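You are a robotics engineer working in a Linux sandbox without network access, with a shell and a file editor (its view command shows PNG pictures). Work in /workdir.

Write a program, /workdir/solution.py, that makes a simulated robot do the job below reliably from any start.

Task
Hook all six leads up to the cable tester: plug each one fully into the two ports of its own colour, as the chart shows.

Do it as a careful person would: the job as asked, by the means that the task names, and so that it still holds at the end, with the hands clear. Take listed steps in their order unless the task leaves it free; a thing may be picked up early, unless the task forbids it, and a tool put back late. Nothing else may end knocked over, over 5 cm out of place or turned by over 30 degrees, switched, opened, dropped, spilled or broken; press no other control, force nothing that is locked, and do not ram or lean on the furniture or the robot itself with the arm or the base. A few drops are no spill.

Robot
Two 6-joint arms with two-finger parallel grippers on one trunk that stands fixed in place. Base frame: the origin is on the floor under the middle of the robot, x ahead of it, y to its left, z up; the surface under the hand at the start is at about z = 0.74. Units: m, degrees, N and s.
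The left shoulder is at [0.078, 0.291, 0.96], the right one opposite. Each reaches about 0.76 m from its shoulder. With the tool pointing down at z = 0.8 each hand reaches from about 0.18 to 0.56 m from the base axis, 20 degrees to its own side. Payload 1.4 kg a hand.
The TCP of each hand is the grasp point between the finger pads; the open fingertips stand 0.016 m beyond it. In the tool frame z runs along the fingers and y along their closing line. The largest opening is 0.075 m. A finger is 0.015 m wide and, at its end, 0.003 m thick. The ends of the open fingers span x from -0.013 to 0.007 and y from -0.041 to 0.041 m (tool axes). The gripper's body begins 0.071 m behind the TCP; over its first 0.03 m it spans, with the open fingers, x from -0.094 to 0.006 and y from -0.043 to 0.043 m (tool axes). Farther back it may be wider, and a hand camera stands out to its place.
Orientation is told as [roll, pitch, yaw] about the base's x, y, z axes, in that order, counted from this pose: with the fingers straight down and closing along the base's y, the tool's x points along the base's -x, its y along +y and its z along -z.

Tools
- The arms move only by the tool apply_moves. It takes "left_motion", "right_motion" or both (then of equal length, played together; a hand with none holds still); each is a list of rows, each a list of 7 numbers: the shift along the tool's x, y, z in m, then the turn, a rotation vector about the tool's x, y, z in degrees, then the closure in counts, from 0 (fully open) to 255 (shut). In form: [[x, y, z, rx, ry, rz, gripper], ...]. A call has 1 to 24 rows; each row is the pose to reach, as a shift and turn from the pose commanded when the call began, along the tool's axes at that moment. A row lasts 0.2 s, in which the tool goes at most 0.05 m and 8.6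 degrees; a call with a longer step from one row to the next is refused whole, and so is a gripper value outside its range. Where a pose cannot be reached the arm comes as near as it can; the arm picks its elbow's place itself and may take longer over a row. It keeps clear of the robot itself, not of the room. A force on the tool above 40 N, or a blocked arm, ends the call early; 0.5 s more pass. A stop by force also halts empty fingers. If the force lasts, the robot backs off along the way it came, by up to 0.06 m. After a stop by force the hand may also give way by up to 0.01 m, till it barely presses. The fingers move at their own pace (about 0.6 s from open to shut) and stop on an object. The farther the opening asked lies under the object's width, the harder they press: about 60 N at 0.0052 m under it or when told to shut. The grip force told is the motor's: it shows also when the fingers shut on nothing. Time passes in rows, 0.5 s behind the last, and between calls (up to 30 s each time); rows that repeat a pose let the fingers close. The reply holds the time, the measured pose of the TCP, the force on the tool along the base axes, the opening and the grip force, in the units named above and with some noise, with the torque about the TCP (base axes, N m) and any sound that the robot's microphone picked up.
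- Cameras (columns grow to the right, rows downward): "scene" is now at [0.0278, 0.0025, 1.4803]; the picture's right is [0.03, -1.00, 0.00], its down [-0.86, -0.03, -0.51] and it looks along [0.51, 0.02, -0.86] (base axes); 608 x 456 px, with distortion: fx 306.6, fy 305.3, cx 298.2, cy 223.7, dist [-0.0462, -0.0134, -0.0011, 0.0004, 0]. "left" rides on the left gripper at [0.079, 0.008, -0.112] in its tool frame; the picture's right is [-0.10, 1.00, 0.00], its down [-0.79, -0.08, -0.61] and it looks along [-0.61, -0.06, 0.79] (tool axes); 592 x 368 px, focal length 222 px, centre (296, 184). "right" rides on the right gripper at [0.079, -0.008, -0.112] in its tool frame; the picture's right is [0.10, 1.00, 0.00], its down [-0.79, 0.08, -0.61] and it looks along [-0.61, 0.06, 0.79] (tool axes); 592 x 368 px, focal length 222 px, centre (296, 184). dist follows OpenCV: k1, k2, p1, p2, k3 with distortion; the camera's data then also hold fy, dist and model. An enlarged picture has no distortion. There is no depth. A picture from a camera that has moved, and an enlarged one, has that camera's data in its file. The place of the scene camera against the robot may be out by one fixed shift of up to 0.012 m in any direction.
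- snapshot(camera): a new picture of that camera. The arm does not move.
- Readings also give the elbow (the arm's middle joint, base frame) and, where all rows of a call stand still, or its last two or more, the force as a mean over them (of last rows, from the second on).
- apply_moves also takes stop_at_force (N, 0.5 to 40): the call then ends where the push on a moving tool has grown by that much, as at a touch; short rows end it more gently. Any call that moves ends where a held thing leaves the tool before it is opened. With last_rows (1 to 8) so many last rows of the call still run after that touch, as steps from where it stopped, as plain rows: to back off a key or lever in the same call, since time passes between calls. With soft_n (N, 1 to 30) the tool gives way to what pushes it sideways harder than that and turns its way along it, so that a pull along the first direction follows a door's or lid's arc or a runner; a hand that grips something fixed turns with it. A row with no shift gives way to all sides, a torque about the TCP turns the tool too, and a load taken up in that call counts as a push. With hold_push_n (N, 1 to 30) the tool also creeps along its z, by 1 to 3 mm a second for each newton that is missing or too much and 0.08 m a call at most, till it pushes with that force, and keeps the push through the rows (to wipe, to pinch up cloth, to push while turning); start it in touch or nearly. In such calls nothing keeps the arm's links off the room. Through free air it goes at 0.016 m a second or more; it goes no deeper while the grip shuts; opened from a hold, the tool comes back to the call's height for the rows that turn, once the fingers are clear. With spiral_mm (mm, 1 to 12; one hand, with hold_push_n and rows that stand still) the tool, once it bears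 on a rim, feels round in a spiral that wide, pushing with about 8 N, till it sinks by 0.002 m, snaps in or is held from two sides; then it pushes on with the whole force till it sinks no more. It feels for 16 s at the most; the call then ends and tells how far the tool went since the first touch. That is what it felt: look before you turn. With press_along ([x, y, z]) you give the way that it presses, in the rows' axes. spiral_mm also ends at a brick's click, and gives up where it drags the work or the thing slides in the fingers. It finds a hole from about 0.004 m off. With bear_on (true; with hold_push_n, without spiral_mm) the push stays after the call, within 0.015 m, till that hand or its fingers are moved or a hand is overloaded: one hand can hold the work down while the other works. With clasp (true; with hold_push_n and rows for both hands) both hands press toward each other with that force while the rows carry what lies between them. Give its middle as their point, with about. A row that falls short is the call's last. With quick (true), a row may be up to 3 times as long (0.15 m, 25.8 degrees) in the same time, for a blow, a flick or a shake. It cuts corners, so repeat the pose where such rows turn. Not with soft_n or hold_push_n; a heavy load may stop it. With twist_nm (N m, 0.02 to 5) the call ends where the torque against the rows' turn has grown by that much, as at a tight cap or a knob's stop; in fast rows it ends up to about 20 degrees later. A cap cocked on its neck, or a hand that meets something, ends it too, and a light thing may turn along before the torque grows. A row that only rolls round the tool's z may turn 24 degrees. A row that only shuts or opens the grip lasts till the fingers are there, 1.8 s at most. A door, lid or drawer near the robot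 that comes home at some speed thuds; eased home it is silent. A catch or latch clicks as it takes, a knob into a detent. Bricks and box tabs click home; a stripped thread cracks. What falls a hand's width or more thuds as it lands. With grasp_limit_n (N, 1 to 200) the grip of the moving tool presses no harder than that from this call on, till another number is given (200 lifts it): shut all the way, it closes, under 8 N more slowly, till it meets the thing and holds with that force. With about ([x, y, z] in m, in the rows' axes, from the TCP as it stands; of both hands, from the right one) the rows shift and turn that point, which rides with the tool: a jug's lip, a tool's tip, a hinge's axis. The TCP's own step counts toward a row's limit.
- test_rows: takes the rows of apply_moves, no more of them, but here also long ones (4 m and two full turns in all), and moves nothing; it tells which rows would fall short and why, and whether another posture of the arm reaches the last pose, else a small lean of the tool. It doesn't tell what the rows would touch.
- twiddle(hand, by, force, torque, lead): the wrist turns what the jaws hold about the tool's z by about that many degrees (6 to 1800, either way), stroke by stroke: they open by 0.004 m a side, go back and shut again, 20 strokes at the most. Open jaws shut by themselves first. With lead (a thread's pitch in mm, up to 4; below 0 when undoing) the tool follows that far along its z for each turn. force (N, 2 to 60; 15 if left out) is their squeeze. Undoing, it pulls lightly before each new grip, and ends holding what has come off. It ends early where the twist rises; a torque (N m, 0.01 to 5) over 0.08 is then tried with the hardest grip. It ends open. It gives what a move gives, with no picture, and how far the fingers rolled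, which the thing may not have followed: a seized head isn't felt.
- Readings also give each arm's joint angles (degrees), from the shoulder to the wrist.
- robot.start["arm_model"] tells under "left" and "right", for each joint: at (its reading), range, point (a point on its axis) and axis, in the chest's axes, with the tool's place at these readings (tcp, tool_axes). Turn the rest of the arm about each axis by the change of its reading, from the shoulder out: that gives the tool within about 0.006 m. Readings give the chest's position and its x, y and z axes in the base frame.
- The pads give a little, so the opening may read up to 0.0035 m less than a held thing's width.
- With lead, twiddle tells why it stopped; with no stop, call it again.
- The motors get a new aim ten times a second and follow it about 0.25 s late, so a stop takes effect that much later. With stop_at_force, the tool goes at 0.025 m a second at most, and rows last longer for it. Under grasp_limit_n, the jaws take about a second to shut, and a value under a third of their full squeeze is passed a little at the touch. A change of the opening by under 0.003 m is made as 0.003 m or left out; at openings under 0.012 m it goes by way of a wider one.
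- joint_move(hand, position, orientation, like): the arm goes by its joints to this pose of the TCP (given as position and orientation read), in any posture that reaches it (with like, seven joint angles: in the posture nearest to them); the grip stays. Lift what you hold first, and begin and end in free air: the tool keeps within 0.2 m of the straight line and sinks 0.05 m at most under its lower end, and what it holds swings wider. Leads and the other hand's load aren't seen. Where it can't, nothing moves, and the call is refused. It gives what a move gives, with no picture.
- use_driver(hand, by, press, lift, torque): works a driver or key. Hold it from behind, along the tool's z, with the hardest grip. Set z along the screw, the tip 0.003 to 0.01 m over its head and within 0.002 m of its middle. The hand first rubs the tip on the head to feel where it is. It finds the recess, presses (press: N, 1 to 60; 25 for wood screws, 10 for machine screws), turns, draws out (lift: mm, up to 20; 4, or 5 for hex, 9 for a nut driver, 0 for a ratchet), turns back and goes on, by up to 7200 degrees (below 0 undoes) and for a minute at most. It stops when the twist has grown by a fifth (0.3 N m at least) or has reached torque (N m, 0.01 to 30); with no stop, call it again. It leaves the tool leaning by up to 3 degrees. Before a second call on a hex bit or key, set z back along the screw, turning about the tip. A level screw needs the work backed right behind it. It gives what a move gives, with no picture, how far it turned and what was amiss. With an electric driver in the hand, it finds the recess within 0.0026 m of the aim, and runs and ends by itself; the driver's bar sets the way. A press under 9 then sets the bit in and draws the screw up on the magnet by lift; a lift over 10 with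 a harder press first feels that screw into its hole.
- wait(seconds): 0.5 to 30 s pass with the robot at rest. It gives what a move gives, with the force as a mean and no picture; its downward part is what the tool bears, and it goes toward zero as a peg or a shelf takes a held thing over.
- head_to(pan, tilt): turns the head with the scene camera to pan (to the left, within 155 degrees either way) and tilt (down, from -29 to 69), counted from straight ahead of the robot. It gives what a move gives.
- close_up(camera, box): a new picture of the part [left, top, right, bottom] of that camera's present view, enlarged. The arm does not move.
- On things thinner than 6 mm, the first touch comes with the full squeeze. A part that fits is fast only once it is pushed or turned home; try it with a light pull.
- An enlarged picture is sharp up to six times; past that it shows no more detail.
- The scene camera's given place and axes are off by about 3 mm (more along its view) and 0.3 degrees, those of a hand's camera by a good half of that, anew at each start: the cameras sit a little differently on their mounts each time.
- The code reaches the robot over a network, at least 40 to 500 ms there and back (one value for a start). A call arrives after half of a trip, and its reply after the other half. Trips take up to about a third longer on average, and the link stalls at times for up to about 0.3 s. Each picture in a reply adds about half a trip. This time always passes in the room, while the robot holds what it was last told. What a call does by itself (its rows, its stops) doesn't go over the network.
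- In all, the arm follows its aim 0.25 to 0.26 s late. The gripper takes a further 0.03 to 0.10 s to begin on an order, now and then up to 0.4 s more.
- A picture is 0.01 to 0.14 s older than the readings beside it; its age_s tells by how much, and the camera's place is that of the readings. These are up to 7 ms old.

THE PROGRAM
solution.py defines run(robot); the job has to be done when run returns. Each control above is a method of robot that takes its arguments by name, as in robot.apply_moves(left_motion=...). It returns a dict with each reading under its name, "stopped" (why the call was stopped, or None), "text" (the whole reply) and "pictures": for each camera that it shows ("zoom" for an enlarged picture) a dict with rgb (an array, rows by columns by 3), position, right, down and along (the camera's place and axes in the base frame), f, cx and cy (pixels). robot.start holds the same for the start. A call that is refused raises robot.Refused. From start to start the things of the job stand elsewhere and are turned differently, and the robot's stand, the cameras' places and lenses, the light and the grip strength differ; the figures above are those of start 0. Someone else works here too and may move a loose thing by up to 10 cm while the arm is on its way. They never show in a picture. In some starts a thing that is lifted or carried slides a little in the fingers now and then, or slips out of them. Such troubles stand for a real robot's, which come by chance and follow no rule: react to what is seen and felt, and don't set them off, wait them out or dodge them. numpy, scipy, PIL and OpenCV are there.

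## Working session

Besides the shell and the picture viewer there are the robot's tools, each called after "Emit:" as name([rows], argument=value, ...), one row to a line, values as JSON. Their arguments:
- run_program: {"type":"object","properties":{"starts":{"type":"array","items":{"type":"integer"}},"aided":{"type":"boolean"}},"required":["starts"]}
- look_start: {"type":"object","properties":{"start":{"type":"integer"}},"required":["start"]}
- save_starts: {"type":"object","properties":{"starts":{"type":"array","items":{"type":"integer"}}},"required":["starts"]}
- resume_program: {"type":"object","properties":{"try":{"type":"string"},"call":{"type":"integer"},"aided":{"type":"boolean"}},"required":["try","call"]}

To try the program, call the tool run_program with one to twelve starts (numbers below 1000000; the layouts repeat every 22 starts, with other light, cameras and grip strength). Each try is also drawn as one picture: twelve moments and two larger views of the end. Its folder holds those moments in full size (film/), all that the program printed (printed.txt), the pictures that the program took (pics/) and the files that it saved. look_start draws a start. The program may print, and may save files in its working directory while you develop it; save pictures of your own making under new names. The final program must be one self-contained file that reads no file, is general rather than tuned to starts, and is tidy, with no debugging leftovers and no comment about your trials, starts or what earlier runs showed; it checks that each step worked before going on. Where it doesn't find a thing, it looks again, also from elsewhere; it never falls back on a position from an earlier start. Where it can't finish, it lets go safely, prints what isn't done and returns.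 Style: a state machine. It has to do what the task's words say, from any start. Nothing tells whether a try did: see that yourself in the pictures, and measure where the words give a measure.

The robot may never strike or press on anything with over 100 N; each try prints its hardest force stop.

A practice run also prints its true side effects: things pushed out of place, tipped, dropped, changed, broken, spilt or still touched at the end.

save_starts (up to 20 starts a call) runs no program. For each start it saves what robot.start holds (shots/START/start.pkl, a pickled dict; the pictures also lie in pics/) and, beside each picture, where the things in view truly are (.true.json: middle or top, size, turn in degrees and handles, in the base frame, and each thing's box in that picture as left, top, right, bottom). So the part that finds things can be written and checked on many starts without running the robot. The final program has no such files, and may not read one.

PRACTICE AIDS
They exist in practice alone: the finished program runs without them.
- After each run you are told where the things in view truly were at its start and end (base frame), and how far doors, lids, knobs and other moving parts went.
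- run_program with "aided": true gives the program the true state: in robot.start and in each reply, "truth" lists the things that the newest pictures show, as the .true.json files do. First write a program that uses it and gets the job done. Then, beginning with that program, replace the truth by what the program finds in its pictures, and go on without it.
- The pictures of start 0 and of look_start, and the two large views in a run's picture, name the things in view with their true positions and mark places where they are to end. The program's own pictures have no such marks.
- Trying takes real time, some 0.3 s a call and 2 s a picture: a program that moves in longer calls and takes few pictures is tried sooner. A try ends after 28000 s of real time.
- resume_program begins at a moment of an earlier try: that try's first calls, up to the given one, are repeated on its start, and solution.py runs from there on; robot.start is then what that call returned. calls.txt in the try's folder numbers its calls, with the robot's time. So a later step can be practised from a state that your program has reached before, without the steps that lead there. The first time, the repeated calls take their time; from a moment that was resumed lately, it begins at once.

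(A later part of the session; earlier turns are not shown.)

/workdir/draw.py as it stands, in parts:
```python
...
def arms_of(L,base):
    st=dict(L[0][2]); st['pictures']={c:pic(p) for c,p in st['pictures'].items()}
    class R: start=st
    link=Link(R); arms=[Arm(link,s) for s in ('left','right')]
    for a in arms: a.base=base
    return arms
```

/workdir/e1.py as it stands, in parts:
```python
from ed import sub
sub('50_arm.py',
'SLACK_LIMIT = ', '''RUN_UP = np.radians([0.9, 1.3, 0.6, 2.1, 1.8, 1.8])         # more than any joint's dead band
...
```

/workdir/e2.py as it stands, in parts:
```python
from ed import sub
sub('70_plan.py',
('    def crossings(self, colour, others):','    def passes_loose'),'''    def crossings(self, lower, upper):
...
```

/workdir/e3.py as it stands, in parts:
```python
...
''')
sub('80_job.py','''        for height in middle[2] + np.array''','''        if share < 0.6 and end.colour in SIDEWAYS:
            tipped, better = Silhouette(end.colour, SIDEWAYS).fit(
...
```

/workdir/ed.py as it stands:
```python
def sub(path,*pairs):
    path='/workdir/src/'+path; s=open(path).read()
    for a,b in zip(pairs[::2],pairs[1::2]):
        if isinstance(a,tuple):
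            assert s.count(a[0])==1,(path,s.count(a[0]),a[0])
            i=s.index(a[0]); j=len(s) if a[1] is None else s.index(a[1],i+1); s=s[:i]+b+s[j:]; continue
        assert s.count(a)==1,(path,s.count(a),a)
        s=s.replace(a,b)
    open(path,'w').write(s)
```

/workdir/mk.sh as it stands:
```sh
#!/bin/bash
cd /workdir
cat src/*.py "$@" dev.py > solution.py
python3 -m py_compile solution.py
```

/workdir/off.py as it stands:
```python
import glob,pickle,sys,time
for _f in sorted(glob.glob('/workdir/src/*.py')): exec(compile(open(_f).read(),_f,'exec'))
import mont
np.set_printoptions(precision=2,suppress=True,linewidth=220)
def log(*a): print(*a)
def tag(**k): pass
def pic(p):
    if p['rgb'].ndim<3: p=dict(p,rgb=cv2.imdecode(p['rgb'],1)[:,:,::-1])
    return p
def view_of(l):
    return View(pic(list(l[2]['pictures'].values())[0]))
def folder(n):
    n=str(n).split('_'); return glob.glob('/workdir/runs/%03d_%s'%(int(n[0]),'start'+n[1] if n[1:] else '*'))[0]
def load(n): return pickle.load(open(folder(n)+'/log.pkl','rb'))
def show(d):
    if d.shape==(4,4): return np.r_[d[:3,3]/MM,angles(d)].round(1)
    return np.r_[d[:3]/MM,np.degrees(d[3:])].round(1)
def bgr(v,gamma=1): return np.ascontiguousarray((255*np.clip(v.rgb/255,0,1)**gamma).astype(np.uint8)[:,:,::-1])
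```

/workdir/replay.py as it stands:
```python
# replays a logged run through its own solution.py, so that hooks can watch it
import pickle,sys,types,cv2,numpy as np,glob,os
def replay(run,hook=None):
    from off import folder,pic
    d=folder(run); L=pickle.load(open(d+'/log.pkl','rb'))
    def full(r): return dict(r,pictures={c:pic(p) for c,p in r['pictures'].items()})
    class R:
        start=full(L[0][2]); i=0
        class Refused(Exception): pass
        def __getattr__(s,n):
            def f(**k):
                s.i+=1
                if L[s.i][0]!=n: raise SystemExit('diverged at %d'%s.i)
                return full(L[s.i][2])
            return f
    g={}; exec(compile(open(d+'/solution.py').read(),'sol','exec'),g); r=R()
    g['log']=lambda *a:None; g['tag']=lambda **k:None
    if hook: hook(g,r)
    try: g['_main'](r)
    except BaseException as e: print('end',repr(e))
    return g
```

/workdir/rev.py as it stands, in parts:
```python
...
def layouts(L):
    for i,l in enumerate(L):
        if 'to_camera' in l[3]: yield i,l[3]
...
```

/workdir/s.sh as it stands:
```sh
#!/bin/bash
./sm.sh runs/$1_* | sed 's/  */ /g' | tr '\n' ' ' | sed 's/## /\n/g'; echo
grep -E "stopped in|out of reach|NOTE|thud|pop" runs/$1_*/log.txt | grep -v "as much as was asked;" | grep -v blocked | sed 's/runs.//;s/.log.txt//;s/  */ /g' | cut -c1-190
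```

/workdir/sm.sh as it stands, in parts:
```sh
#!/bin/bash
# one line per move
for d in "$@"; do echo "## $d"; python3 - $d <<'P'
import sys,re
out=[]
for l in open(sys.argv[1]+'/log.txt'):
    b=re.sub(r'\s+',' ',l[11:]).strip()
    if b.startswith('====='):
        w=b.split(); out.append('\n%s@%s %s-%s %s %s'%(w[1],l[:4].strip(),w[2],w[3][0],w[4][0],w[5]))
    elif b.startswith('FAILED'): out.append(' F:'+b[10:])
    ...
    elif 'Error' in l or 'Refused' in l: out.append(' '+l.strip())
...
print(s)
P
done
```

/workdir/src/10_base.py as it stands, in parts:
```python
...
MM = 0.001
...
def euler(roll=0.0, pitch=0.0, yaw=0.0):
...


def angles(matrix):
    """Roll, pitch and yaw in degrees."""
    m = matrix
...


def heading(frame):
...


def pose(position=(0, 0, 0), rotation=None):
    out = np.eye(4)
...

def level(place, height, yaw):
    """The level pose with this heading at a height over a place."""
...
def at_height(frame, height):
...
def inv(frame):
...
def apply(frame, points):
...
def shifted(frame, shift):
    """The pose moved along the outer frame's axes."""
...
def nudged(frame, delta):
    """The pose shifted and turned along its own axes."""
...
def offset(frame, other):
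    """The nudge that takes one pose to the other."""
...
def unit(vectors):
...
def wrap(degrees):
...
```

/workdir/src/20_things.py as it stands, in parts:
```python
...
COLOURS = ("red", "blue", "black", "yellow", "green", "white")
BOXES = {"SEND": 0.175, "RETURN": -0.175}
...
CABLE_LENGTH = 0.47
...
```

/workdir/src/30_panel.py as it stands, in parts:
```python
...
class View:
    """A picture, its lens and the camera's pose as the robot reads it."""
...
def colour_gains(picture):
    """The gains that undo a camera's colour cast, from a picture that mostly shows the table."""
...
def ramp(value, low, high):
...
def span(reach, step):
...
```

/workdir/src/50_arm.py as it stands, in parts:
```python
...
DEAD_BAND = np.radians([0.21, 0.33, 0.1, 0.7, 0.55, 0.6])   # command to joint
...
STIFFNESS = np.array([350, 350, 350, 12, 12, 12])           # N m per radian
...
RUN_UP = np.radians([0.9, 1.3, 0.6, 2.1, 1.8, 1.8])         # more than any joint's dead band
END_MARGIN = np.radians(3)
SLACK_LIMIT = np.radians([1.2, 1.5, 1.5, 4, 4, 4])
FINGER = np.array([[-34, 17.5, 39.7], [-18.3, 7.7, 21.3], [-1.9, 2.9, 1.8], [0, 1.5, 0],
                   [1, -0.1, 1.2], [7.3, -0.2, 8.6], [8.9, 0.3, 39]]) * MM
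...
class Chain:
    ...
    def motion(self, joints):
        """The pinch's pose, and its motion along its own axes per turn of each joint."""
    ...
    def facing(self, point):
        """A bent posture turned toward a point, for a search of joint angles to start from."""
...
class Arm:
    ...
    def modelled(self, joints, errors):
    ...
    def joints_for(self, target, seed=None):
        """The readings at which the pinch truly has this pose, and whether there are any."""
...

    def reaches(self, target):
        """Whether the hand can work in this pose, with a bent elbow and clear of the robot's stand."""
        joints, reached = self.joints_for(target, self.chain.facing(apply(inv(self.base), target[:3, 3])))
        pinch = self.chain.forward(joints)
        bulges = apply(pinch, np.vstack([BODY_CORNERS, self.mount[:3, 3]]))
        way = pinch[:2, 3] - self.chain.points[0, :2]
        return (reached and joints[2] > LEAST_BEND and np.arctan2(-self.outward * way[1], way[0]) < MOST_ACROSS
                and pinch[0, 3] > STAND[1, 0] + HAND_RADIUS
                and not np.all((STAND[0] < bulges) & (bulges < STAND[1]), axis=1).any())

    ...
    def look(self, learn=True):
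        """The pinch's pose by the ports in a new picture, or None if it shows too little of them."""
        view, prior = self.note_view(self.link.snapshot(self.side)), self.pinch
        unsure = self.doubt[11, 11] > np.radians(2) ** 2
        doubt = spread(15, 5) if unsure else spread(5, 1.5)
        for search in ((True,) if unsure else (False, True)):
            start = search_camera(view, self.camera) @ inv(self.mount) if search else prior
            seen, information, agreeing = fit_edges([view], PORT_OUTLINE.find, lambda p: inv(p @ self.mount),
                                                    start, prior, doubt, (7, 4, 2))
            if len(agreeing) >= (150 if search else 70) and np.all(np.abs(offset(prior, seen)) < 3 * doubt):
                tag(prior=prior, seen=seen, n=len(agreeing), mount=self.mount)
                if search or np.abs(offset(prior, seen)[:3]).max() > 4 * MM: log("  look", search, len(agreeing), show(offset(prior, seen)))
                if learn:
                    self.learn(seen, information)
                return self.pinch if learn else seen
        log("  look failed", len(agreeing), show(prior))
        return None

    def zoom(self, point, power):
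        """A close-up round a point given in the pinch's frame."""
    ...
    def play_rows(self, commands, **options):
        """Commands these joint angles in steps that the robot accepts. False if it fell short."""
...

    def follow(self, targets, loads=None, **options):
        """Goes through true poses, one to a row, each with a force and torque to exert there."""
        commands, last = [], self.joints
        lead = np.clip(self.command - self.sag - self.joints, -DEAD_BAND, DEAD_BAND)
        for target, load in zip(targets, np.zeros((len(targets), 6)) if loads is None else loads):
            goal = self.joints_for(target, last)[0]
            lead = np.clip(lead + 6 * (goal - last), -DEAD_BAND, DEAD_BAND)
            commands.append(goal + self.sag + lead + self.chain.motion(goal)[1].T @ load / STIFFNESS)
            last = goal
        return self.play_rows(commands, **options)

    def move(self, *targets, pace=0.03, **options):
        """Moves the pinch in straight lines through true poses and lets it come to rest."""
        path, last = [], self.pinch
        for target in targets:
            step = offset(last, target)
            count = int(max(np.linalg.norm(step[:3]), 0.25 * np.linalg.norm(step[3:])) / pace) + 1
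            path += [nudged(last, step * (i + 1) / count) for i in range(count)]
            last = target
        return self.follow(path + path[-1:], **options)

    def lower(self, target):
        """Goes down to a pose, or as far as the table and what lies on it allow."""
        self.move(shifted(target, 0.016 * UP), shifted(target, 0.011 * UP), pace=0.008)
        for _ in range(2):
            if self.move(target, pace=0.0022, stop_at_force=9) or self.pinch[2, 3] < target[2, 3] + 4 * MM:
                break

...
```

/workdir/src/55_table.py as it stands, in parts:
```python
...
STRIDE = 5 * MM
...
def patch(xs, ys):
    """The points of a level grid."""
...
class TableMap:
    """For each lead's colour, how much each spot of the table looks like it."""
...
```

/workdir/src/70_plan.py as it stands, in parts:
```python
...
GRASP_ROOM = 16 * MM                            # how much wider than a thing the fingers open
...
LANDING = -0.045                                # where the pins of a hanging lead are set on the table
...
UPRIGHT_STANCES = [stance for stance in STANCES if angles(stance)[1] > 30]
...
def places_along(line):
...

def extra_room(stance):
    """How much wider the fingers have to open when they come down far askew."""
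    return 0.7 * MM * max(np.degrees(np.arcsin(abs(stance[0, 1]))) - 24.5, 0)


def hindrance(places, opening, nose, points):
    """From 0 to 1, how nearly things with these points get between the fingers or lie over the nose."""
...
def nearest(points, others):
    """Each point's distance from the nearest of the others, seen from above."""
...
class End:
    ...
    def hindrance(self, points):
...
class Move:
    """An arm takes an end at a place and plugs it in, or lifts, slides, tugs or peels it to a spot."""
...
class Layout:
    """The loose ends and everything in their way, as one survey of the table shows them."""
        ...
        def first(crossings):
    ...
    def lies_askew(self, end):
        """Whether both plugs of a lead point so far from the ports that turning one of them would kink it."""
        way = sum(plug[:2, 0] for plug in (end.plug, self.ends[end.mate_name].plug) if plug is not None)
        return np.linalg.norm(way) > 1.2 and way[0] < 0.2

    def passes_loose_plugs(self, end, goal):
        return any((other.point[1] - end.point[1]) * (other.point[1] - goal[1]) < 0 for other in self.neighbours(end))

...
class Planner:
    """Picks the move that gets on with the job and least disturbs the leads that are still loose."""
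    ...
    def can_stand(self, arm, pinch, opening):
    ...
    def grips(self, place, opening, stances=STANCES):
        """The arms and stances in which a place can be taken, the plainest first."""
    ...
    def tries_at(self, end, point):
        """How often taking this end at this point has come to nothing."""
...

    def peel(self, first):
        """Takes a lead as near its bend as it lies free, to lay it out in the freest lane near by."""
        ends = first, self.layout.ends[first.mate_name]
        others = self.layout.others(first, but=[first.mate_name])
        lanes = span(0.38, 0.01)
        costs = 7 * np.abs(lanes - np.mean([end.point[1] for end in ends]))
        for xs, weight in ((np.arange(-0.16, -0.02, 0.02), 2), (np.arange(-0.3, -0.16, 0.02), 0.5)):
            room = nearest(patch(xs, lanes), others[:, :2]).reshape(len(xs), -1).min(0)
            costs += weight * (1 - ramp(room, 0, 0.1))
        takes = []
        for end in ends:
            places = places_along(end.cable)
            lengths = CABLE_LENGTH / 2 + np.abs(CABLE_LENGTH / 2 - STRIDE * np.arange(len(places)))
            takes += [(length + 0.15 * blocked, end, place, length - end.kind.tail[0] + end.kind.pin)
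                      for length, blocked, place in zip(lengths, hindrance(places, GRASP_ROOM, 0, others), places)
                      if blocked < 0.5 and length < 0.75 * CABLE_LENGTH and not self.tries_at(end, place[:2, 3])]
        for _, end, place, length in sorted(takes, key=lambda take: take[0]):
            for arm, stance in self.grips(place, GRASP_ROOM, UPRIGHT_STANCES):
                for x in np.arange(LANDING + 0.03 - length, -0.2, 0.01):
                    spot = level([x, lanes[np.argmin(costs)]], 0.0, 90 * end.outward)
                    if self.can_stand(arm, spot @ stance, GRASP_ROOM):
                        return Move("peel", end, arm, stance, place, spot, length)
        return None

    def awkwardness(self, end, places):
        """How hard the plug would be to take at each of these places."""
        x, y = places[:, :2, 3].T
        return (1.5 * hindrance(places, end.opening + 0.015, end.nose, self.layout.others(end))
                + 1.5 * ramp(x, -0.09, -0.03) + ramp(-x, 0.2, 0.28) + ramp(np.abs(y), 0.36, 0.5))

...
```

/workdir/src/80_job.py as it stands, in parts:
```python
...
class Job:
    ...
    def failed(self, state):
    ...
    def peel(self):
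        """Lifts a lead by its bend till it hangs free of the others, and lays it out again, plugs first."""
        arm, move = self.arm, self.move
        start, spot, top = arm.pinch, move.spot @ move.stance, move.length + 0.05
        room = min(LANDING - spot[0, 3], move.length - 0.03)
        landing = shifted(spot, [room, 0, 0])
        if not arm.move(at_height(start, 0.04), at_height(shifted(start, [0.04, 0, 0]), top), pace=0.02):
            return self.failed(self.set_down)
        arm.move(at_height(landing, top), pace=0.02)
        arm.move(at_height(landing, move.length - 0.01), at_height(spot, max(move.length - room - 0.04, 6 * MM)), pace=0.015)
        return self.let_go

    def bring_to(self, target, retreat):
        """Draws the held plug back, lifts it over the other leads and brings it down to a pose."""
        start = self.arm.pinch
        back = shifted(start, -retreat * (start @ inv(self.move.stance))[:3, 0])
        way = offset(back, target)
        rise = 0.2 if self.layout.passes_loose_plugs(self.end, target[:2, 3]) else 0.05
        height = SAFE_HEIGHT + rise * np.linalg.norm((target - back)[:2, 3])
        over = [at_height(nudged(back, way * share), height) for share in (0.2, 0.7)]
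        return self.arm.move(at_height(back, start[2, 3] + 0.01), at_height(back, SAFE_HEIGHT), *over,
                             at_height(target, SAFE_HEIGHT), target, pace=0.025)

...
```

View /workdir/v/a.png

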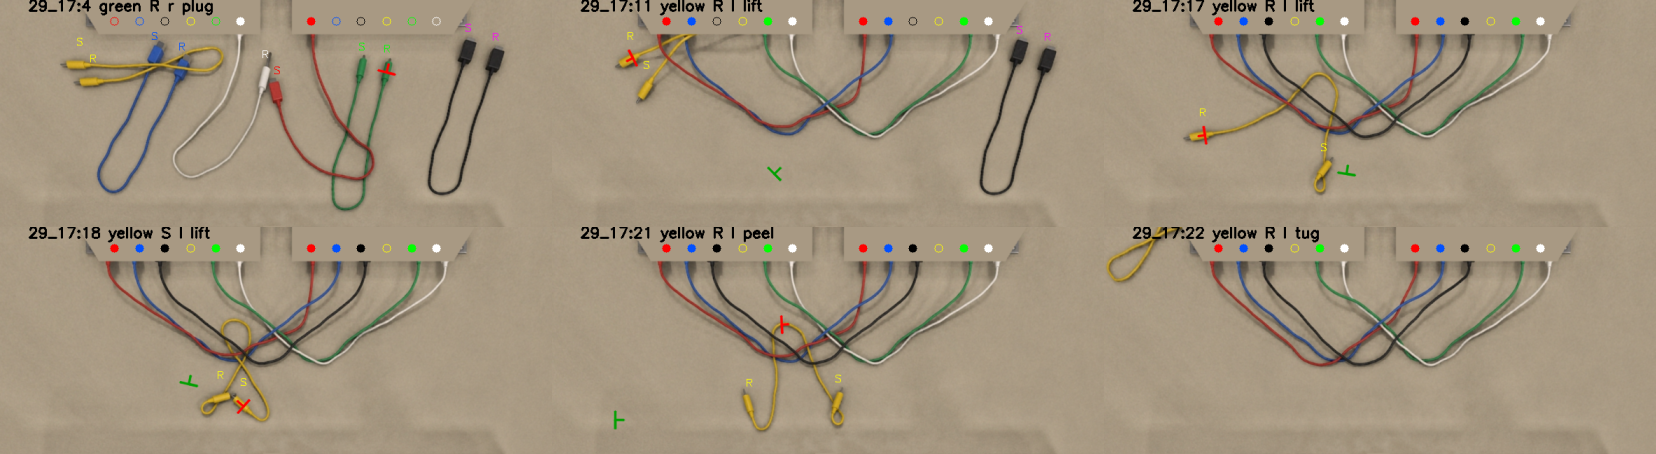

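```bash
cd /workdir && python3 - <<'E'
from off import *
L=load('29_17')
print(L[0][2]['arm_model']['left']['range'])
for i in range(574,581):
    if 'left_position' in L[i][2]: print(i,L[i][2]['left_joint angles'])
E
cat > t41.py <<'E'
import sys,numpy as np
from replay import replay
for run in sys.argv[1:]:
    out=[]
    def hook(g,r):
        A=g['Arm']; old=A.joints_for
        def jf(s,target,seed=None):
            j,ok=old(s,target,seed); f=sys._getframe(1)
            if f.f_code.co_name=='follow' and not ok:
                e=np.linalg.norm((g['nudged'](s.modelled(j,s.errors),s.play)-target)[:3,3])
                if e>0.006: out.append((r.i,f.f_back.f_back.f_code.co_name,round(e*1000)))
            return j,ok
        A.joints_for=jf
    replay(run,hook); best={}
    for i,n,e in out: best[i,n]=max(e,best.get((i,n),0))
    print(run,best,flush=True)
E
(timeout 500 python3 t41.py 29_17 28_33 28_36 28_43 28_90 > /tmp/a1.txt 2>&1 &) ; timeout 500 python3 t41.py 29_90 26_12 26_13 26_21 28_93; sleep 20; cat /tmp/a1.txt
```

```text
[[-148.0, 173.0], [-88.0, 118.0], [0.0, 0.0], [2.0, 175.0], [-88.0, 88.0], [2.0, 178.0], [-118.0, 118.0]]
574 [35.7, 55.0, 0.0, 76.0, 49.1, 90.4, -49.3]
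576 [33.5, 34.6, 0.0, 34.8, 86.2, 93.2, -55.1]
577 [14.7, 26.4, 0.0, 48.5, 86.1, 95.4, -115.3]
578 [10.1, 58.6, 0.0, 25.4, 82.8, 110.5, -115.4]
579 [17.2, 78.8, 0.0, 23.5, 83.9, 139.7, -115.4]
580 [17.9, 80.0, 0.0, 22.0, 85.1, 143.5, -113.8]
end SystemExit('diverged at 318')
29_90 {}
end KeyError('right')
26_12 {}
All six leads are hooked up.
26_13 {}
end KeyError('left')
26_21 {}
end SystemExit('diverged at 149')
28_93 {(142, 'peel'): 7, (143, 'peel'): 72}
end KeyError('left')
29_17 {}
end SystemExit('diverged at 237')
28_33 {}
All six leads are hooked up.
28_36 {(149, 'peel'): 75}
end SystemExit('diverged at 373')
28_43 {}
end SystemExit('diverged at 343')
28_90 {}
```

```bash
cd /workdir && python3 - <<'E'
from ed import sub
sub('50_arm.py',('    def move(self, *targets','    def lower('),
'''    def attitude(self, frame):
        """A pose's roll, pitch and yaw, the yaw counted the way round that the wrist can turn."""
        way = frame[:3, 3] - apply(self.base, self.chain.points[0])
        facing, (roll, pitch, yaw) = np.degrees(np.arctan2(way[1], way[0])), angles(frame)
        return np.array([roll, pitch, facing + wrap(yaw - facing)])

    def between(self, start, end, share):
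        return pose((start + share * (end - start))[:3, 3],
                    euler(*(1 - share) * self.attitude(start) + share * self.attitude(end)))

    def move(self, *targets, pace=0.03, **options):
        """Moves the pinch in straight lines through true poses and lets it come to rest."""
        path, last = [], self.pinch
        for target in targets:
            turn = np.radians(np.linalg.norm(self.attitude(target) - self.attitude(last)))
            count = int(max(np.linalg.norm((target - last)[:3, 3]), 0.25 * turn) / pace) + 1
            path += [self.between(last, target, (i + 1) / count) for i in range(count)]
            last = target
        return self.follow(path + path[-1:], **options)

''')
sub('80_job.py','        way = offset(back, target)\n','',
'at_height(nudged(back, way * share), height)','at_height(self.arm.between(back, target, share), height)')
E
cat > t42.py <<'E'
# plays the logged moves' paths through the kinematics alone
from off import *
import off,types
off.log=lambda *a:None
class Dry(Arm):
    def follow(s,targets,loads=None,**o):
        for t in targets:
            s.joints=s.joints_for(t)[0]; e=(s.pinch-t)[:3,3]
            if np.linalg.norm(e)>np.linalg.norm(s.worst[0]): s.worst=(e,t,np.degrees(s.joints))
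        return True
n=0
for d in sorted(glob.glob('runs/02[5689]_*')):
    L=pickle.load(open(d+'/log.pkl','rb')); st=dict(L[0][2],pictures={c:pic(p) for c,p in L[0][2]['pictures'].items()})
    link=types.SimpleNamespace(robot=types.SimpleNamespace(start=st)); base=next(l[3]['base'] for l in L if 'base' in l[3])
    for i,l in enumerate(L):
        if 'errors' in l[3]: errors=l[3]['errors']
        if 'move' not in l[3]: continue
        name,side,grasp,spot,way=l[3]['move']
        if way!='peel' or abs(abs(heading(spot))-90)>1: continue
        a=Dry(link,side); a.base=base; a.errors=errors[side=='right']; a.worst=(np.zeros(3),)
        a.joints=a.joints_for(grasp,a.chain.facing(apply(inv(base),grasp[:3,3])))[0]
        stance=min(UPRIGHT_STANCES,key=lambda s:abs(wrap(heading(spot@s)-heading(grasp))))
        if not a.reaches(spot@stance): stance=next(s for s in UPRIGHT_STANCES if s is not stance)
        j=Job.__new__(Job); j.arm=a; j.move=types.SimpleNamespace(spot=spot,stance=stance,length=0.3 if name[0]=='white' else 0.285)
        j.peel(); n+=1
        if np.linalg.norm(a.worst[0])>0.01: print(d[5:],i,name[0],side,a.worst[0]/MM,show(a.worst[1]),a.worst[2].round())
print(n)
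E
python3 t42.py | sed 's/  */ /g'
```

```text
025_start52 113 white left [-22.54 20.26 -8.84] [-45. 45. 350. 0. 40. -90.] [ 42. 48. 19. 85. 90. -104.]
028_start36 139 white left [ -81.77 137.33 -171.76] [-276.7 45. 30.6 0. 40. 90. ] [ 59. 104. 19. 85. 72. 115.]
029_start90 577 blue right [15.64 21.04 -4.39] [-150.9 215. 151.7 -0. 40. 90. ] [ 54. 66. 19. 85. 91. -18.]
029_start90 643 blue right [-31.08 -28.9 -10.81] [-72.1 233.1 334.3 10.1 37.7 60.8] [36. 46. 19. 85. 71. 30.]
35
```

```bash
cd /workdir && python3 - <<'E'
from ed import sub
sub('50_arm.py',
'END_MARGIN = np.radians(3)\n','END_MARGIN = np.radians(3)\nSTRAY_LIMIT = 0.035                                         # how far the hand may miss a pose on its way\n',
'''    def reaches(self, target):
        """Whether the hand can work in this pose, with a bent elbow and clear of the robot's stand."""
        joints, reached = self.joints_for(target, self.chain.facing(apply(inv(self.base), target[:3, 3])))
''','''    def facing(self, target):
        return self.chain.facing(apply(inv(self.base), target[:3, 3]))

    def reaches(self, target):
        """Whether the hand can work in this pose, with a bent elbow and clear of the robot's stand."""
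        joints, reached = self.joints_for(target, self.facing(target))
''',
('    def follow(self','    def attitude('),
'''    def postures(self, path, joints, limit=STRAY_LIMIT):
        """The readings for each pose of a path, as far as the arm can keep to it."""
        found = []
        for target in path:
            joints = self.joints_for(target, joints)[0]
            if np.linalg.norm((self.modelled(joints, self.errors) - target)[:3, 3]) > limit:
                break
            found.append(joints)
        return found

    def follow(self, targets, loads=None, **options):
        """Goes through true poses, one to a row, each with a force and torque to exert there."""
        commands, last, goals = [], self.joints, self.postures(targets, self.joints)
        if len(goals) < len(targets): log("NOTE strays", show(targets[len(goals)]))
        lead = np.clip(self.command - self.sag - self.joints, -DEAD_BAND, DEAD_BAND)
        for goal, load in zip(goals, np.zeros((len(goals), 6)) if loads is None else loads):
            lead = np.clip(lead + 6 * (goal - last), -DEAD_BAND, DEAD_BAND)
            commands.append(goal + self.sag + lead + self.chain.motion(goal)[1].T @ load / STIFFNESS)
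            last = goal
        return self.play_rows(commands, **options) and len(goals) == len(targets)

''',
('    def move(self, *targets','    def lower('),
'''    def path(self, poses, pace):
        """Steps along the straight lines from each pose to the next."""
        steps = []
        for start, end in zip(poses, poses[1:]):
            turn = np.radians(np.linalg.norm(self.attitude(end) - self.attitude(start)))
            count = int(max(np.linalg.norm((end - start)[:3, 3]), 0.25 * turn) / pace) + 1
            steps += [self.between(start, end, (i + 1) / count) for i in range(count)]
        return steps

    def can_follow(self, poses):
        path = self.path(poses, 0.04)
        return len(self.postures(path, self.facing(poses[0]), STRAY_LIMIT / 2)) == len(path)

    def move(self, *targets, pace=0.03, **options):
        """Moves the pinch in straight lines through true poses and lets it come to rest."""
        path = self.path([self.pinch, *targets], pace)
        return self.follow(path + path[-1:], **options)

''')
sub('70_plan.py','''def extra_room(stance):''','''def peeling_path(start, spot, length):
    """The poses in which a hand lifts a lead till it hangs free, sets its pins down and lays it out backward."""
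    top, room = length + 0.05, min(LANDING - spot[0, 3], length - 0.03)
    landing = shifted(spot, [room, 0, 0])
    return [at_height(start, 0.04), at_height(shifted(start, [0.04, 0, 0]), top), at_height(landing, top),
            at_height(landing, length - 0.01), at_height(spot, max(length - room - 0.04, 6 * MM))]


def extra_room(stance):''',
('                for x in np.arange(LANDING + 0.03','        return None\n\n    def awkw'),
'''                spots = (level([x, lanes[np.argmin(costs)]], 0.0, 90 * end.outward)
                         for x in np.arange(LANDING + 0.03 - length, -0.2, 0.01))
                spot = next((spot for spot in spots if self.can_stand(arm, spot @ stance, GRASP_ROOM)), None)
                if spot is not None and arm.can_follow(peeling_path(place @ stance, spot @ stance, length)):
                    return Move("peel", end, arm, stance, place, spot, length)
''',
('        """Whether both plugs of a lead point','    def passes_loose'),
'''        """Whether a loose lead points sideways or backward, so that turning one plug to its port would kink it."""
        way = np.mean([half.cable[0] - half.cable[-1] for half in (end, self.ends[end.mate_name])], axis=0)
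        return np.linalg.norm(way) > 0.07 and unit(way)[0] < 0.15

''')
sub('80_job.py',('        start, spot, top = arm.pinch','    def bring_to('),
'''        lifted, high, across, *down = peeling_path(arm.pinch, move.spot @ move.stance, move.length)
        laid = arm.move(lifted, high, pace=0.02) and arm.move(across, pace=0.02) and arm.move(*down, pace=0.015)
        return self.let_go if laid else self.failed(self.set_down)

''')
E
./mk.sh; cat t17.py; sed -n 1,22p rev.py
```

```text
# replan offline: t17.py cols scale RUN:idx,idx ...
from rev import *
ims=[]
for a in sys.argv[3:]:
    r,idx=a.split(':'); L=load(r); ls=list(layouts(L))
    base=[l[3]['base'] for l in L if 'base' in l[3]][0]
    for k in parse(idx.split(',')):
        i,t=ls[k]; t.setdefault('base',base); lay=build(L,i); arms=arms_of(L,base)
        for arm,e in zip(arms,t['errors']): arm.errors=e
        t0=time.time(); print(r,k,end=''); m=Planner(lay,arms,t.get('setbacks',{n:[] for n in PORTS})).best_move([])
        if m: print('   ->',m.way,m.end.name,m.arm.side,show(m.stance)[4:],'%.1fs'%(time.time()-t0))
        ims.append(draw(lay,m and (m.end.name,m.arm.side,m.place@m.stance,m.spot,m.way),'%s:%d'%(r,k),strands=bool(__import__("os").environ.get("S"))))
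mont.mont(ims,'v/a.png',int(sys.argv[1]),float(sys.argv[2]))
# usage: rev.py run cols scale [first last | list]
from draw import *
def layouts(L):
    for i,l in enumerate(L):
        if 'to_camera' in l[3]: yield i,l[3]
def build(L,i):
    t=L[i][3]; return Layout(TableMap([view_of(l) for l in L[i+1-t['views']:i+1]],t['to_camera'],t.get('base',L[6][3].get('base'))),t['seated'])
def parse(args): return [i for a in args for i in (range(int(a.split('-')[0]),int(a.split('-')[1])+1) if '-' in a[1:] else [int(a)])]
if __name__=='__main__':
    L=load(sys.argv[1]); ims=[]; want=parse(sys.argv[4:]); import os
    for k,(i,t) in enumerate(layouts(L)):
        if want and k not in want: continue
        ims.append(draw(build(L,i),t.get('move'),'%d'%k,strands=bool(os.environ.get('S'))))
    mont.mont(ims,'v/a.png',int(sys.argv[2]),float(sys.argv[3]))
```

```bash
cd /workdir && cat > t43.py <<'E'
from rev import *
import off
off.log=lambda *a:None
for r in sys.argv[1:]:
    L=load(r); gains=colour_gains(pic(L[0][2]['pictures']['scene'])); base=[l[3]['base'] for l in L if 'base' in l[3]][0]; out=[]
    for k,(i,t) in enumerate(layouts(L)):
        if all(any((c,b) in t['seated'] for b in BOXES) for c in COLOURS): continue
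        lay=Layout(TableMap([View(pic(l[2]['pictures']['zoom']),gains) for l in L[i+1-t['views']:i+1]],t['to_camera'],t['base']),t['seated'])
        arms=arms_of(L,base)
        for arm,e in zip(arms,t['errors']): arm.errors=e
        P=Planner(lay,arms,t['setbacks']); mv=t.get('move')
        for e in lay.ends.values():
            if e.outward>0 and e.mate_name in lay.ends:
                if lay.lies_askew(e): out.append('%d:%s askew%s'%(k,e.colour,'' if P.peel(e) else '(no peel)'))
                elif mv and mv[4]=='peel' and mv[0][0]==e.colour: out.append('%d:%s peel %s'%(k,e.colour,'ok' if P.peel(e) else 'LOST'))
    print(r,out,flush=True)
E
(timeout 560 python3 t43.py 28_33 28_34 28_36 28_38 28_43 28_88 28_93 29_17 29_40 > /tmp/a1.txt 2>&1 &) ; timeout 560 python3 t43.py 28_95 28_97 26_12 26_13 26_14 26_15 26_16 26_21 25_52 29_90; sleep 5; cat /tmp/a1.txt
```

```text
28_95 ['5:green peel ok']
28_97 ['4:yellow peel ok']
26_12 ['4:green peel ok']
26_13 ['3:green peel ok']
26_14 ['4:white peel ok']
26_15 ['4:green peel ok']
26_16 ['4:green peel ok', '5:green peel ok']
26_21 ['4:green peel ok']
25_52 ['3:white peel LOST']
29_90 ['3:yellow peel ok', '11:blue peel ok', '23:blue peel ok', '27:blue peel LOST']
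28_33 ['5:yellow peel ok', '6:yellow peel ok']
28_34 ['3:green peel ok']
28_36 ['4:white peel ok']
28_38 ['4:green peel ok']
28_43 ['4:green peel ok']
28_88 ['3:green peel ok', '4:black askew', '5:black askew', '6:black askew', '7:black askew', '8:black askew', '9:black askew', '10:black askew', '11:black askew', '12:black askew', '13:black askew', '14:black askew(no peel)', '15:black askew', '17:black askew']
28_93 ['4:white peel LOST']
29_17 ['3:yellow peel ok', '4:yellow askew', '5:yellow askew', '6:yellow askew', '7:yellow askew(no peel)', '8:yellow askew(no peel)', '9:yellow askew(no peel)', '10:yellow askew(no peel)', '11:yellow askew(no peel)', '12:yellow askew', '13:yellow askew', '14:yellow askew', '15:yellow askew', '16:yellow askew', '17:yellow askew', '18:yellow askew', '19:yellow askew', '20:yellow askew', '21:yellow askew']
29_40 ['3:black peel ok', '12:green peel ok']
```

```bash
cd /workdir && python3 - <<'E'
from ed import sub
sub('70_plan.py',('    def peel(self, first):','    def awkwardness('),
'''    def lanes(self, middle, others):
        """Where across the table a lead may be laid out, the freest lanes near its middle first."""
        lanes = span(0.38, 0.01)
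        costs = 7 * np.abs(lanes - middle)
        for xs, weight in ((np.arange(-0.16, -0.02, 0.02), 2), (np.arange(-0.3, -0.16, 0.02), 0.5)):
            room = nearest(patch(xs, lanes), others[:, :2]).reshape(len(xs), -1).min(0)
            costs += weight * (1 - ramp(room, 0, 0.1))
        for _ in range(6):
            lane = lanes[np.argmin(costs)]
            costs[np.abs(lanes - lane) < 0.025] = np.inf
            yield lane

    def peel(self, first):
        """Takes a lead as near its bend as it lies free, to lay it out in a lane that the arm can reach."""
        ends = first, self.layout.ends[first.mate_name]
        others, takes = self.layout.others(first, but=[first.mate_name]), []
        for end in ends:
            places = places_along(end.cable)
            lengths = CABLE_LENGTH / 2 + np.abs(CABLE_LENGTH / 2 - STRIDE * np.arange(len(places)))
            takes += [(length + 0.15 * blocked, end, place, length - end.kind.tail[0] + end.kind.pin, arm, stance)
                      for length, blocked, place in zip(lengths, hindrance(places, GRASP_ROOM, 0, others), places)
                      if blocked < 0.5 and length < 0.75 * CABLE_LENGTH and not self.tries_at(end, place[:2, 3])
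                      for arm, stance in self.grips(place, GRASP_ROOM, UPRIGHT_STANCES)]
        for lane in self.lanes(np.mean([end.point[1] for end in ends]), others):
            for _, end, place, length, arm, stance in sorted(takes, key=lambda take: take[0]):
                spots = (level([x, lane], 0.0, 90 * end.outward) for x in np.arange(LANDING + 0.03 - length, -0.2, 0.01))
                spot = next((spot for spot in spots if self.can_stand(arm, spot @ stance, GRASP_ROOM)), None)
                if spot is not None and arm.can_follow(peeling_path(place @ stance, spot @ stance, length)):
                    return Move("peel", end, arm, stance, place, spot, length)
        return None

''')
E
./mk.sh; python3 t17.py 3 0.7 25_52:3 28_93:4 28_36:4 28_88:5,14 29_17:21 | grep -- "->"
```

```text
   -> peel ('white', 'SEND') right [40.  0.] 11.1s
   -> peel ('white', 'RETURN') left [40.  0.] 3.4s
   -> peel ('white', 'RETURN') right [40.  0.] 0.9s
   -> peel ('black', 'RETURN') right [40.  0.] 0.5s
   -> lift ('black', 'SEND') right [-0. 24.] 1.8s
   -> peel ('yellow', 'RETURN') left [ 40. 180.] 0.3s
```

View /workdir/v/a.png

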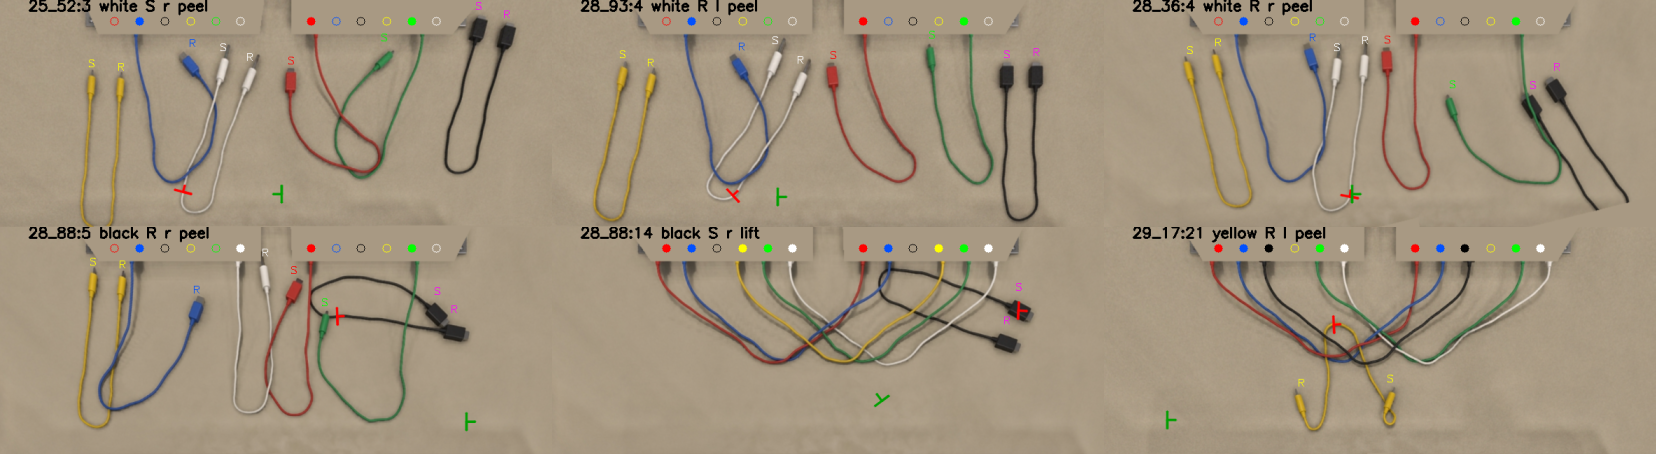

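```bash
cd /workdir && python3 - <<'E'
from ed import sub
sub('70_plan.py','''    landing = shifted(spot, [room, 0, 0])
    return [at_height(start, 0.04), at_height(shifted(start, [0.04, 0, 0]), top), at_height(landing, top),''',
'''    over, landing = shifted(start, [min(0.04, -0.12 - start[0, 3]), 0, 0]), shifted(spot, [room, 0, 0])
    return [at_height(start, 0.04), at_height(over, top), at_height(landing, top),''')
E
python3 t17.py 3 0.7 28_88:14 | grep -- "->"
cat >> x21.py <<'E'
def experiment(robot):
    t = [x for x in robot.start["truth"] if x["name"] == "black lead"]
    (Job if abs(t[0]["centre"][1] + 0.186) < 0.003 else Job2)(robot).run()
E
./mk.sh x21.py
```

```text
   -> peel ('black', 'RETURN') right [ 40. 180.] 0.3s
```

Emit:
run_program(starts=[88,17,52,90], aided=true)

```text
start 88: the program ran to its end; ended at 1862 s after 1046 calls; force stops 0; side effects: none; picture: runs/030_start88/film.png
truly, at the start (base frame, m): white lead middle [0.341, 0.076, 0.743]; white plug middle [0.49, 0.124, 0.747], turned -81.0 degrees; white plug middle [0.501, 0.073, 0.747], turned -87.0 degrees; yellow lead middle [0.359, 0.368, 0.742]; yellow plug middle [0.507, 0.377, 0.746], turned -97.0 degrees; yellow plug middle [0.501, 0.326, 0.746], turned -97.0 degrees; green lead middle [0.34, -0.122, 0.743]; green plug middle [0.485, -0.103, 0.746], turned -93.0 degrees; green plug middle [0.48, -0.154, 0.746], turned -96.0 degrees; blue lead middle [0.329, 0.268, 0.742]; blue plug middle [0.473, 0.241, 0.747], turned -111.0 degrees; blue plug middle [0.455, 0.192, 0.747], turned -111.0 degrees; red lead middle [0.324, 0.037, 0.743]; red plug middle [0.467, 0.021, 0.746], turned -109.0 degrees; red plug middle [0.457, -0.03, 0.746], turned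 -104.0 degrees; black lead middle [0.324, -0.186, 0.743]
truly, at the end (base frame, m): white lead middle [0.429, -0.063, 0.754]; white plug middle [0.547, 0.112, 0.782], turned -90.0 degrees; white plug middle [0.547, -0.238, 0.782], turned -90.0 degrees; yellow lead middle [0.432, 0.029, 0.762]; yellow plug middle [0.542, 0.202, 0.782], turned -90.0 degrees; yellow plug middle [0.542, -0.148, 0.782], turned -90.0 degrees; green lead middle [0.441, -0.015, 0.765]; green plug middle [0.54, -0.193, 0.782], turned -85.0 degrees; green plug middle [0.54, 0.157, 0.782], turned 90.0 degrees; blue lead middle [0.435, 0.122, 0.758]; blue plug middle [0.542, 0.292, 0.782], turned -89.0 degrees; blue plug middle [0.541, -0.057, 0.782], turned -92.0 degrees; red lead middle [0.43, 0.156, 0.755]; red plug middle [0.538, 0.337, 0.781], turned -88.0 degrees; red plug middle [0.538, -0.012, 0.781], turned -91.0 degrees; black lead middle [0.4, -0.022, 0.765]
Not fully plugged in: black SEND
real 2838 cpu 103

start 17: the program ran to its end; ended at 937 s after 583 calls; force stops 0; side effects: none; picture: runs/030_start17/film.png
truly, at the start (base frame, m): white lead middle [0.349, 0.147, 0.742]; white plug middle [0.489, 0.073, 0.747], turned -128.0 degrees; white plug middle [0.458, 0.032, 0.747], turned -128.0 degrees; yellow lead middle [0.352, 0.414, 0.742]; yellow plug middle [0.497, 0.38, 0.746], turned -113.0 degrees; yellow plug middle [0.476, 0.332, 0.746], turned -113.0 degrees; green lead middle [0.337, -0.143, 0.742]; green plug middle [0.477, -0.151, 0.746], turned -97.0 degrees; green plug middle [0.477, -0.198, 0.746], turned -104.0 degrees; blue lead middle [0.364, 0.256, 0.742]; blue plug middle [0.506, 0.214, 0.747], turned -117.0 degrees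; blue plug middle [0.482, 0.168, 0.747], turned -117.0 degrees; red lead middle [0.321, -0.087, 0.744]; red plug middle [0.46, -0.04, 0.746], turned -82.0 degrees; red plug middle [0.468, -0.092, 0.746], turned -82.0 degrees; black lead middle [0.366, -0.324, 0.742]
truly, at the end (base frame, m): white lead middle [0.426, -0.109, 0.758]; white plug middle [0.547, 0.062, 0.782], turned -90.0 degrees; white plug middle [0.547, -0.288, 0.782], turned -90.0 degrees; yellow lead middle [0.431, -0.022, 0.762]; yellow plug middle [0.542, 0.152, 0.782], turned -90.0 degrees; yellow plug middle [0.542, -0.198, 0.782], turned -90.0 degrees; green lead middle [0.435, -0.073, 0.76]; green plug middle [0.54, 0.107, 0.782], turned -89.0 degrees; green plug middle [0.54, -0.243, 0.782], turned -90.0 degrees; blue lead middle [0.438, 0.074, 0.755]; blue plug middle [0.541, 0.242, 0.782], turned -89.0 degrees; blue plug middle [0.541, -0.108, 0.782], turned -90.0 degrees; red lead middle [0.43, 0.107, 0.758]; red plug middle [0.539, 0.287, 0.782], turned -89.0 degrees; red plug middle [0.538, -0.063, 0.782], turned -90.0 degrees; black lead middle [0.427, 0.021, 0.763]
All six leads are hooked up.
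real 1487 cpu 53

start 52: the program ran to its end; ended at 1136 s after 870 calls; force stops 0; side effects: none; picture: runs/030_start52/film.png
truly, at the start (base frame, m): white lead middle [0.331, 0.014, 0.744]; white plug middle [0.489, -0.007, 0.747], turned -104.0 degrees; white plug middle [0.471, -0.057, 0.747], turned -105.0 degrees; yellow lead middle [0.307, 0.215, 0.742]; yellow plug middle [0.454, 0.23, 0.746], turned -95.0 degrees; yellow plug middle [0.45, 0.178, 0.746], turned -95.0 degrees; green lead middle [0.342, -0.239, 0.742]; green plug middle [0.479, -0.288, 0.746], turned -120.0 degrees; green plug middle [0.453, -0.333, 0.746], turned -120.0 degrees; blue lead middle [0.352, -0.011, 0.743]; blue plug middle [0.45, 0.093, 0.747], turned -60.0 degrees; blue plug middle [0.487, 0.054, 0.747], turned -55.0 degrees; red lead middle [0.31, -0.132, 0.742]; red plug middle [0.457, -0.127, 0.746], turned -98.0 degrees; red plug middle [0.449, -0.178, 0.746], turned -98.0 degrees; black lead middle [0.404, -0.451, 0.742]
truly, at the end (base frame, m): white lead middle [0.462, -0.215, 0.771]; white plug middle [0.547, -0.038, 0.782], turned -90.0 degrees; white plug middle [0.547, -0.388, 0.782], turned -90.0 degrees; yellow lead middle [0.457, -0.121, 0.774]; yellow plug middle [0.542, 0.052, 0.782], turned 90.0 degrees; yellow plug middle [0.542, -0.297, 0.782], turned 89.0 degrees; green lead middle [0.434, -0.169, 0.757]; green plug middle [0.54, 0.007, 0.782], turned -90.0 degrees; green plug middle [0.539, -0.342, 0.782], turned -91.0 degrees; blue lead middle [0.434, -0.027, 0.759]; blue plug middle [0.541, 0.142, 0.782], turned -89.0 degrees; blue plug middle [0.541, -0.207, 0.782], turned -91.0 degrees; red lead middle [0.434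, 0.003, 0.754]; red plug middle [0.538, 0.186, 0.781], turned -86.0 degrees; red plug middle [0.538, -0.163, 0.781], turned -90.0 degrees; black lead middle [0.428, -0.078, 0.761]
All six leads are hooked up.
real 1946 cpu 115

start 90: the program ran to its end; ended at 897 s after 613 calls; force stops 0; side effects: none; picture: runs/030_start90/film.png
truly, at the start (base frame, m): white lead middle [0.286, -0.061, 0.742]; white plug middle [0.441, -0.089, 0.747], turned -110.0 degrees; white plug middle [0.425, -0.138, 0.747], turned -110.0 degrees; yellow lead middle [0.307, 0.224, 0.742]; yellow plug middle [0.455, 0.216, 0.746], turned -103.0 degrees; yellow plug middle [0.443, 0.165, 0.746], turned -103.0 degrees; green lead middle [0.28, -0.348, 0.742]; green plug middle [0.414, -0.291, 0.746], turned -77.0 degrees; green plug middle [0.426, -0.342, 0.746], turned -77.0 degrees; blue lead middle [0.293, 0.03, 0.742]; blue plug middle [0.433, 0.075, 0.747], turned -81.0 degrees; blue plug middle [0.44, 0.024, 0.747], turned -84.0 degrees; red lead middle [0.289, -0.221, 0.742]; red plug middle [0.433, -0.197, 0.746], turned -91.0 degrees; red plug middle [0.433, -0.249, 0.746], turned -91.0 degrees; black lead middle [0.305, -0.491, 0.742]
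truly, at the end (base frame, m): white lead middle [0.399, -0.233, 0.763]; white plug middle [0.496, -0.088, 0.782], turned -90.0 degrees; white plug middle [0.497, -0.438, 0.782], turned -90.0 degrees; yellow lead middle [0.381, -0.171, 0.762]; yellow plug middle [0.492, 0.002, 0.782], turned -89.0 degrees; yellow plug middle [0.492, -0.348, 0.782], turned -90.0 degrees; green lead middle [0.382, -0.217, 0.759]; green plug middle [0.49, -0.043, 0.782], turned -90.0 degrees; green plug middle [0.489, -0.392, 0.782], turned -91.0 degrees; blue lead middle [0.383, -0.083, 0.758]; blue plug middle [0.491, 0.092, 0.782], turned -90.0 degrees; blue plug middle [0.491, -0.257, 0.782], turned -91.0 degrees; red lead middle [0.394, -0.068, 0.762]; red plug middle [0.488, 0.137, 0.782], turned -89.0 degrees; red plug middle [0.488, -0.213, 0.781], turned -90.0 degrees; black lead middle [0.378, -0.127, 0.762]
All six leads are hooked up.
real 1489 cpu 46
```

```bash
cd /workdir && ./s.sh 030 | sed -E 's/\|[a-z]{3}[SR] ?/./g' | cut -c1-800
```

```text
runs/030_start17  0@25 white-R l LIFT 1@46 red-S r LIFT 2@67 white-S l PLUG snap NOTE upset yellow 3@103 yellow-S l PEEL ..6@184 blue-S l TUG .8@230 yellow-R l PEEL F:take_cable 9@246 yellow-R l PEEL .11@304 red-S r TUG ...15@413 black-S r LIFT ..18@495 yellow-R l LIFT .20@545 yellow-R r PLUG snap FINISHED 
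runs/030_start52  ..2@87 green-R r PLUG snap NOTE upset yellow 3@119 yellow-S l PEEL 4@136 white-R l TUG 5@152 white-S l PEEL ...9@270 yellow-R l SLIDE F:take_plug 10@286 yellow-R l SLIDE 11@303 white-S l SLIDE 12@320 yellow-R l SLIDE 13@337 black-S r LIFT .15@391 black-S r LIFT .17@444 white-R l SLIDE 18@461 white-R l SLIDE 19@478 yellow-R l LIFT ..22@558 white-R l SLIDE 23@575 white-R l TUG  24@591 white-R l TUG  25@607 white-R l TUG  26@623 white-R l SLIDE 27@640 white-R l SLIDE 28@657 white-R l PEEL 29@677 white-R l TUG  30@693 white-R l SLIDE 31@710 white-S l PEEL  32@729 white-R l SLIDE 33@746 white-R l TUG 34@762 white-R l TUG .36@812 white-R r TUG F:take_cable 37@827 white-R r PLUG snap BLOCK FINISHED 
runs/030_start88  ...3@123 green-S r PEEL NOTE strays [ -73.8 -155. 277.7 0. 40. 90. ] F:peel 4@144 green-R r SLIDE F:take_plug 5@160 green-R r PLUG F:take_plug .7@205 green-R r SLIDE F:take_plug 8@220 white-R l TUG .10@274 green-R r SLIDE F:take_plug 11@289 green-S r SLIDE F:take_plug .13@331 green-R r SLIDE F:take_plug 14@348 green-S r TUG  15@364 green-S r PEEL  16@383 green-R r PLUG WITHDRAW snap .18@467 black-S r TUG  19@483 yellow-R l TUG  20@499 black-S r SLIDE 21@516 yellow-R l LIFT .23@568 yellow-R r PLUG F:gauge put back .25@621 black-S r SLIDE 26@638 black-S r SLIDE 27@655 black-R r PEEL 28@674 black-S r LIFT F:take_plug NOTE roll [ -94.6 -324.3 9. -58. -0. 16. ] 29@691 black-S r LIFT 30@711 black-R r PLUG F:take_plug NOTE roll [ -96.7 -406.8 9. 58. -0. -40. ] 31@728 black-R r P
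runs/030_start90  .1@61 red-S r LIFT 2@81 red-R r PLUG snap NOTE upset yellow 3@113 yellow-S l PEEL F:take_cable ..6@198 red-S r PLUG WITHDRAW snap 7@241 white-R r PLUG BLOCK BLOCK BLOCK BLOCK NOTE flush? 27.00 [0. 0. 0. 0. 0. 0.] 0.68 WITHDRAW F:gauge put back ..10@374 green-S r TUG .12@422 yellow-R l LIFT .14@472 yellow-R r LIFT .16@523 black-S r LIFT .18@577 black-S r PLUG snap FINISHED 
030_start17: 103 154.7 NOTE upset yellow
030_start52: 119 172.1 NOTE upset yellow
030_start88: 133 220.9 NOTE strays [ -73.8 -155. 277.7 0. 40. 90. ]
030_start88: 683 1195.0 NOTE roll [ -94.6 -324.3 9. -58. -0. 16. ]
030_start88: 720 1263.9 NOTE roll [ -96.7 -406.8 9. 58. -0. -40. ]
030_start88: 737 1296.9 NOTE roll [ -95.4 -403. 9. 58. -0. -40. ]
030_start88: 774 1374.2 NOTE roll [ -79.8 -370.5 9. -58. -0. 13. ]
030_start88: 860 1532.6 NOTE roll [ -93.9 -340.9 9. -58. -0. 7. ]
030_start88: 877 1565.6 NOTE roll [ -95. -350.7 9. -58. -0. 1.5]
030_start88: 894 1598.0 NOTE roll [ -95.5 -359.8 9. -58. -0. -1.5]
030_start90: 113 158.5 NOTE upset yellow
030_start90: 277 393.1 NOTE flush? 27.00 [0. 0. 0. 0. 0. 0.] 0.68
```

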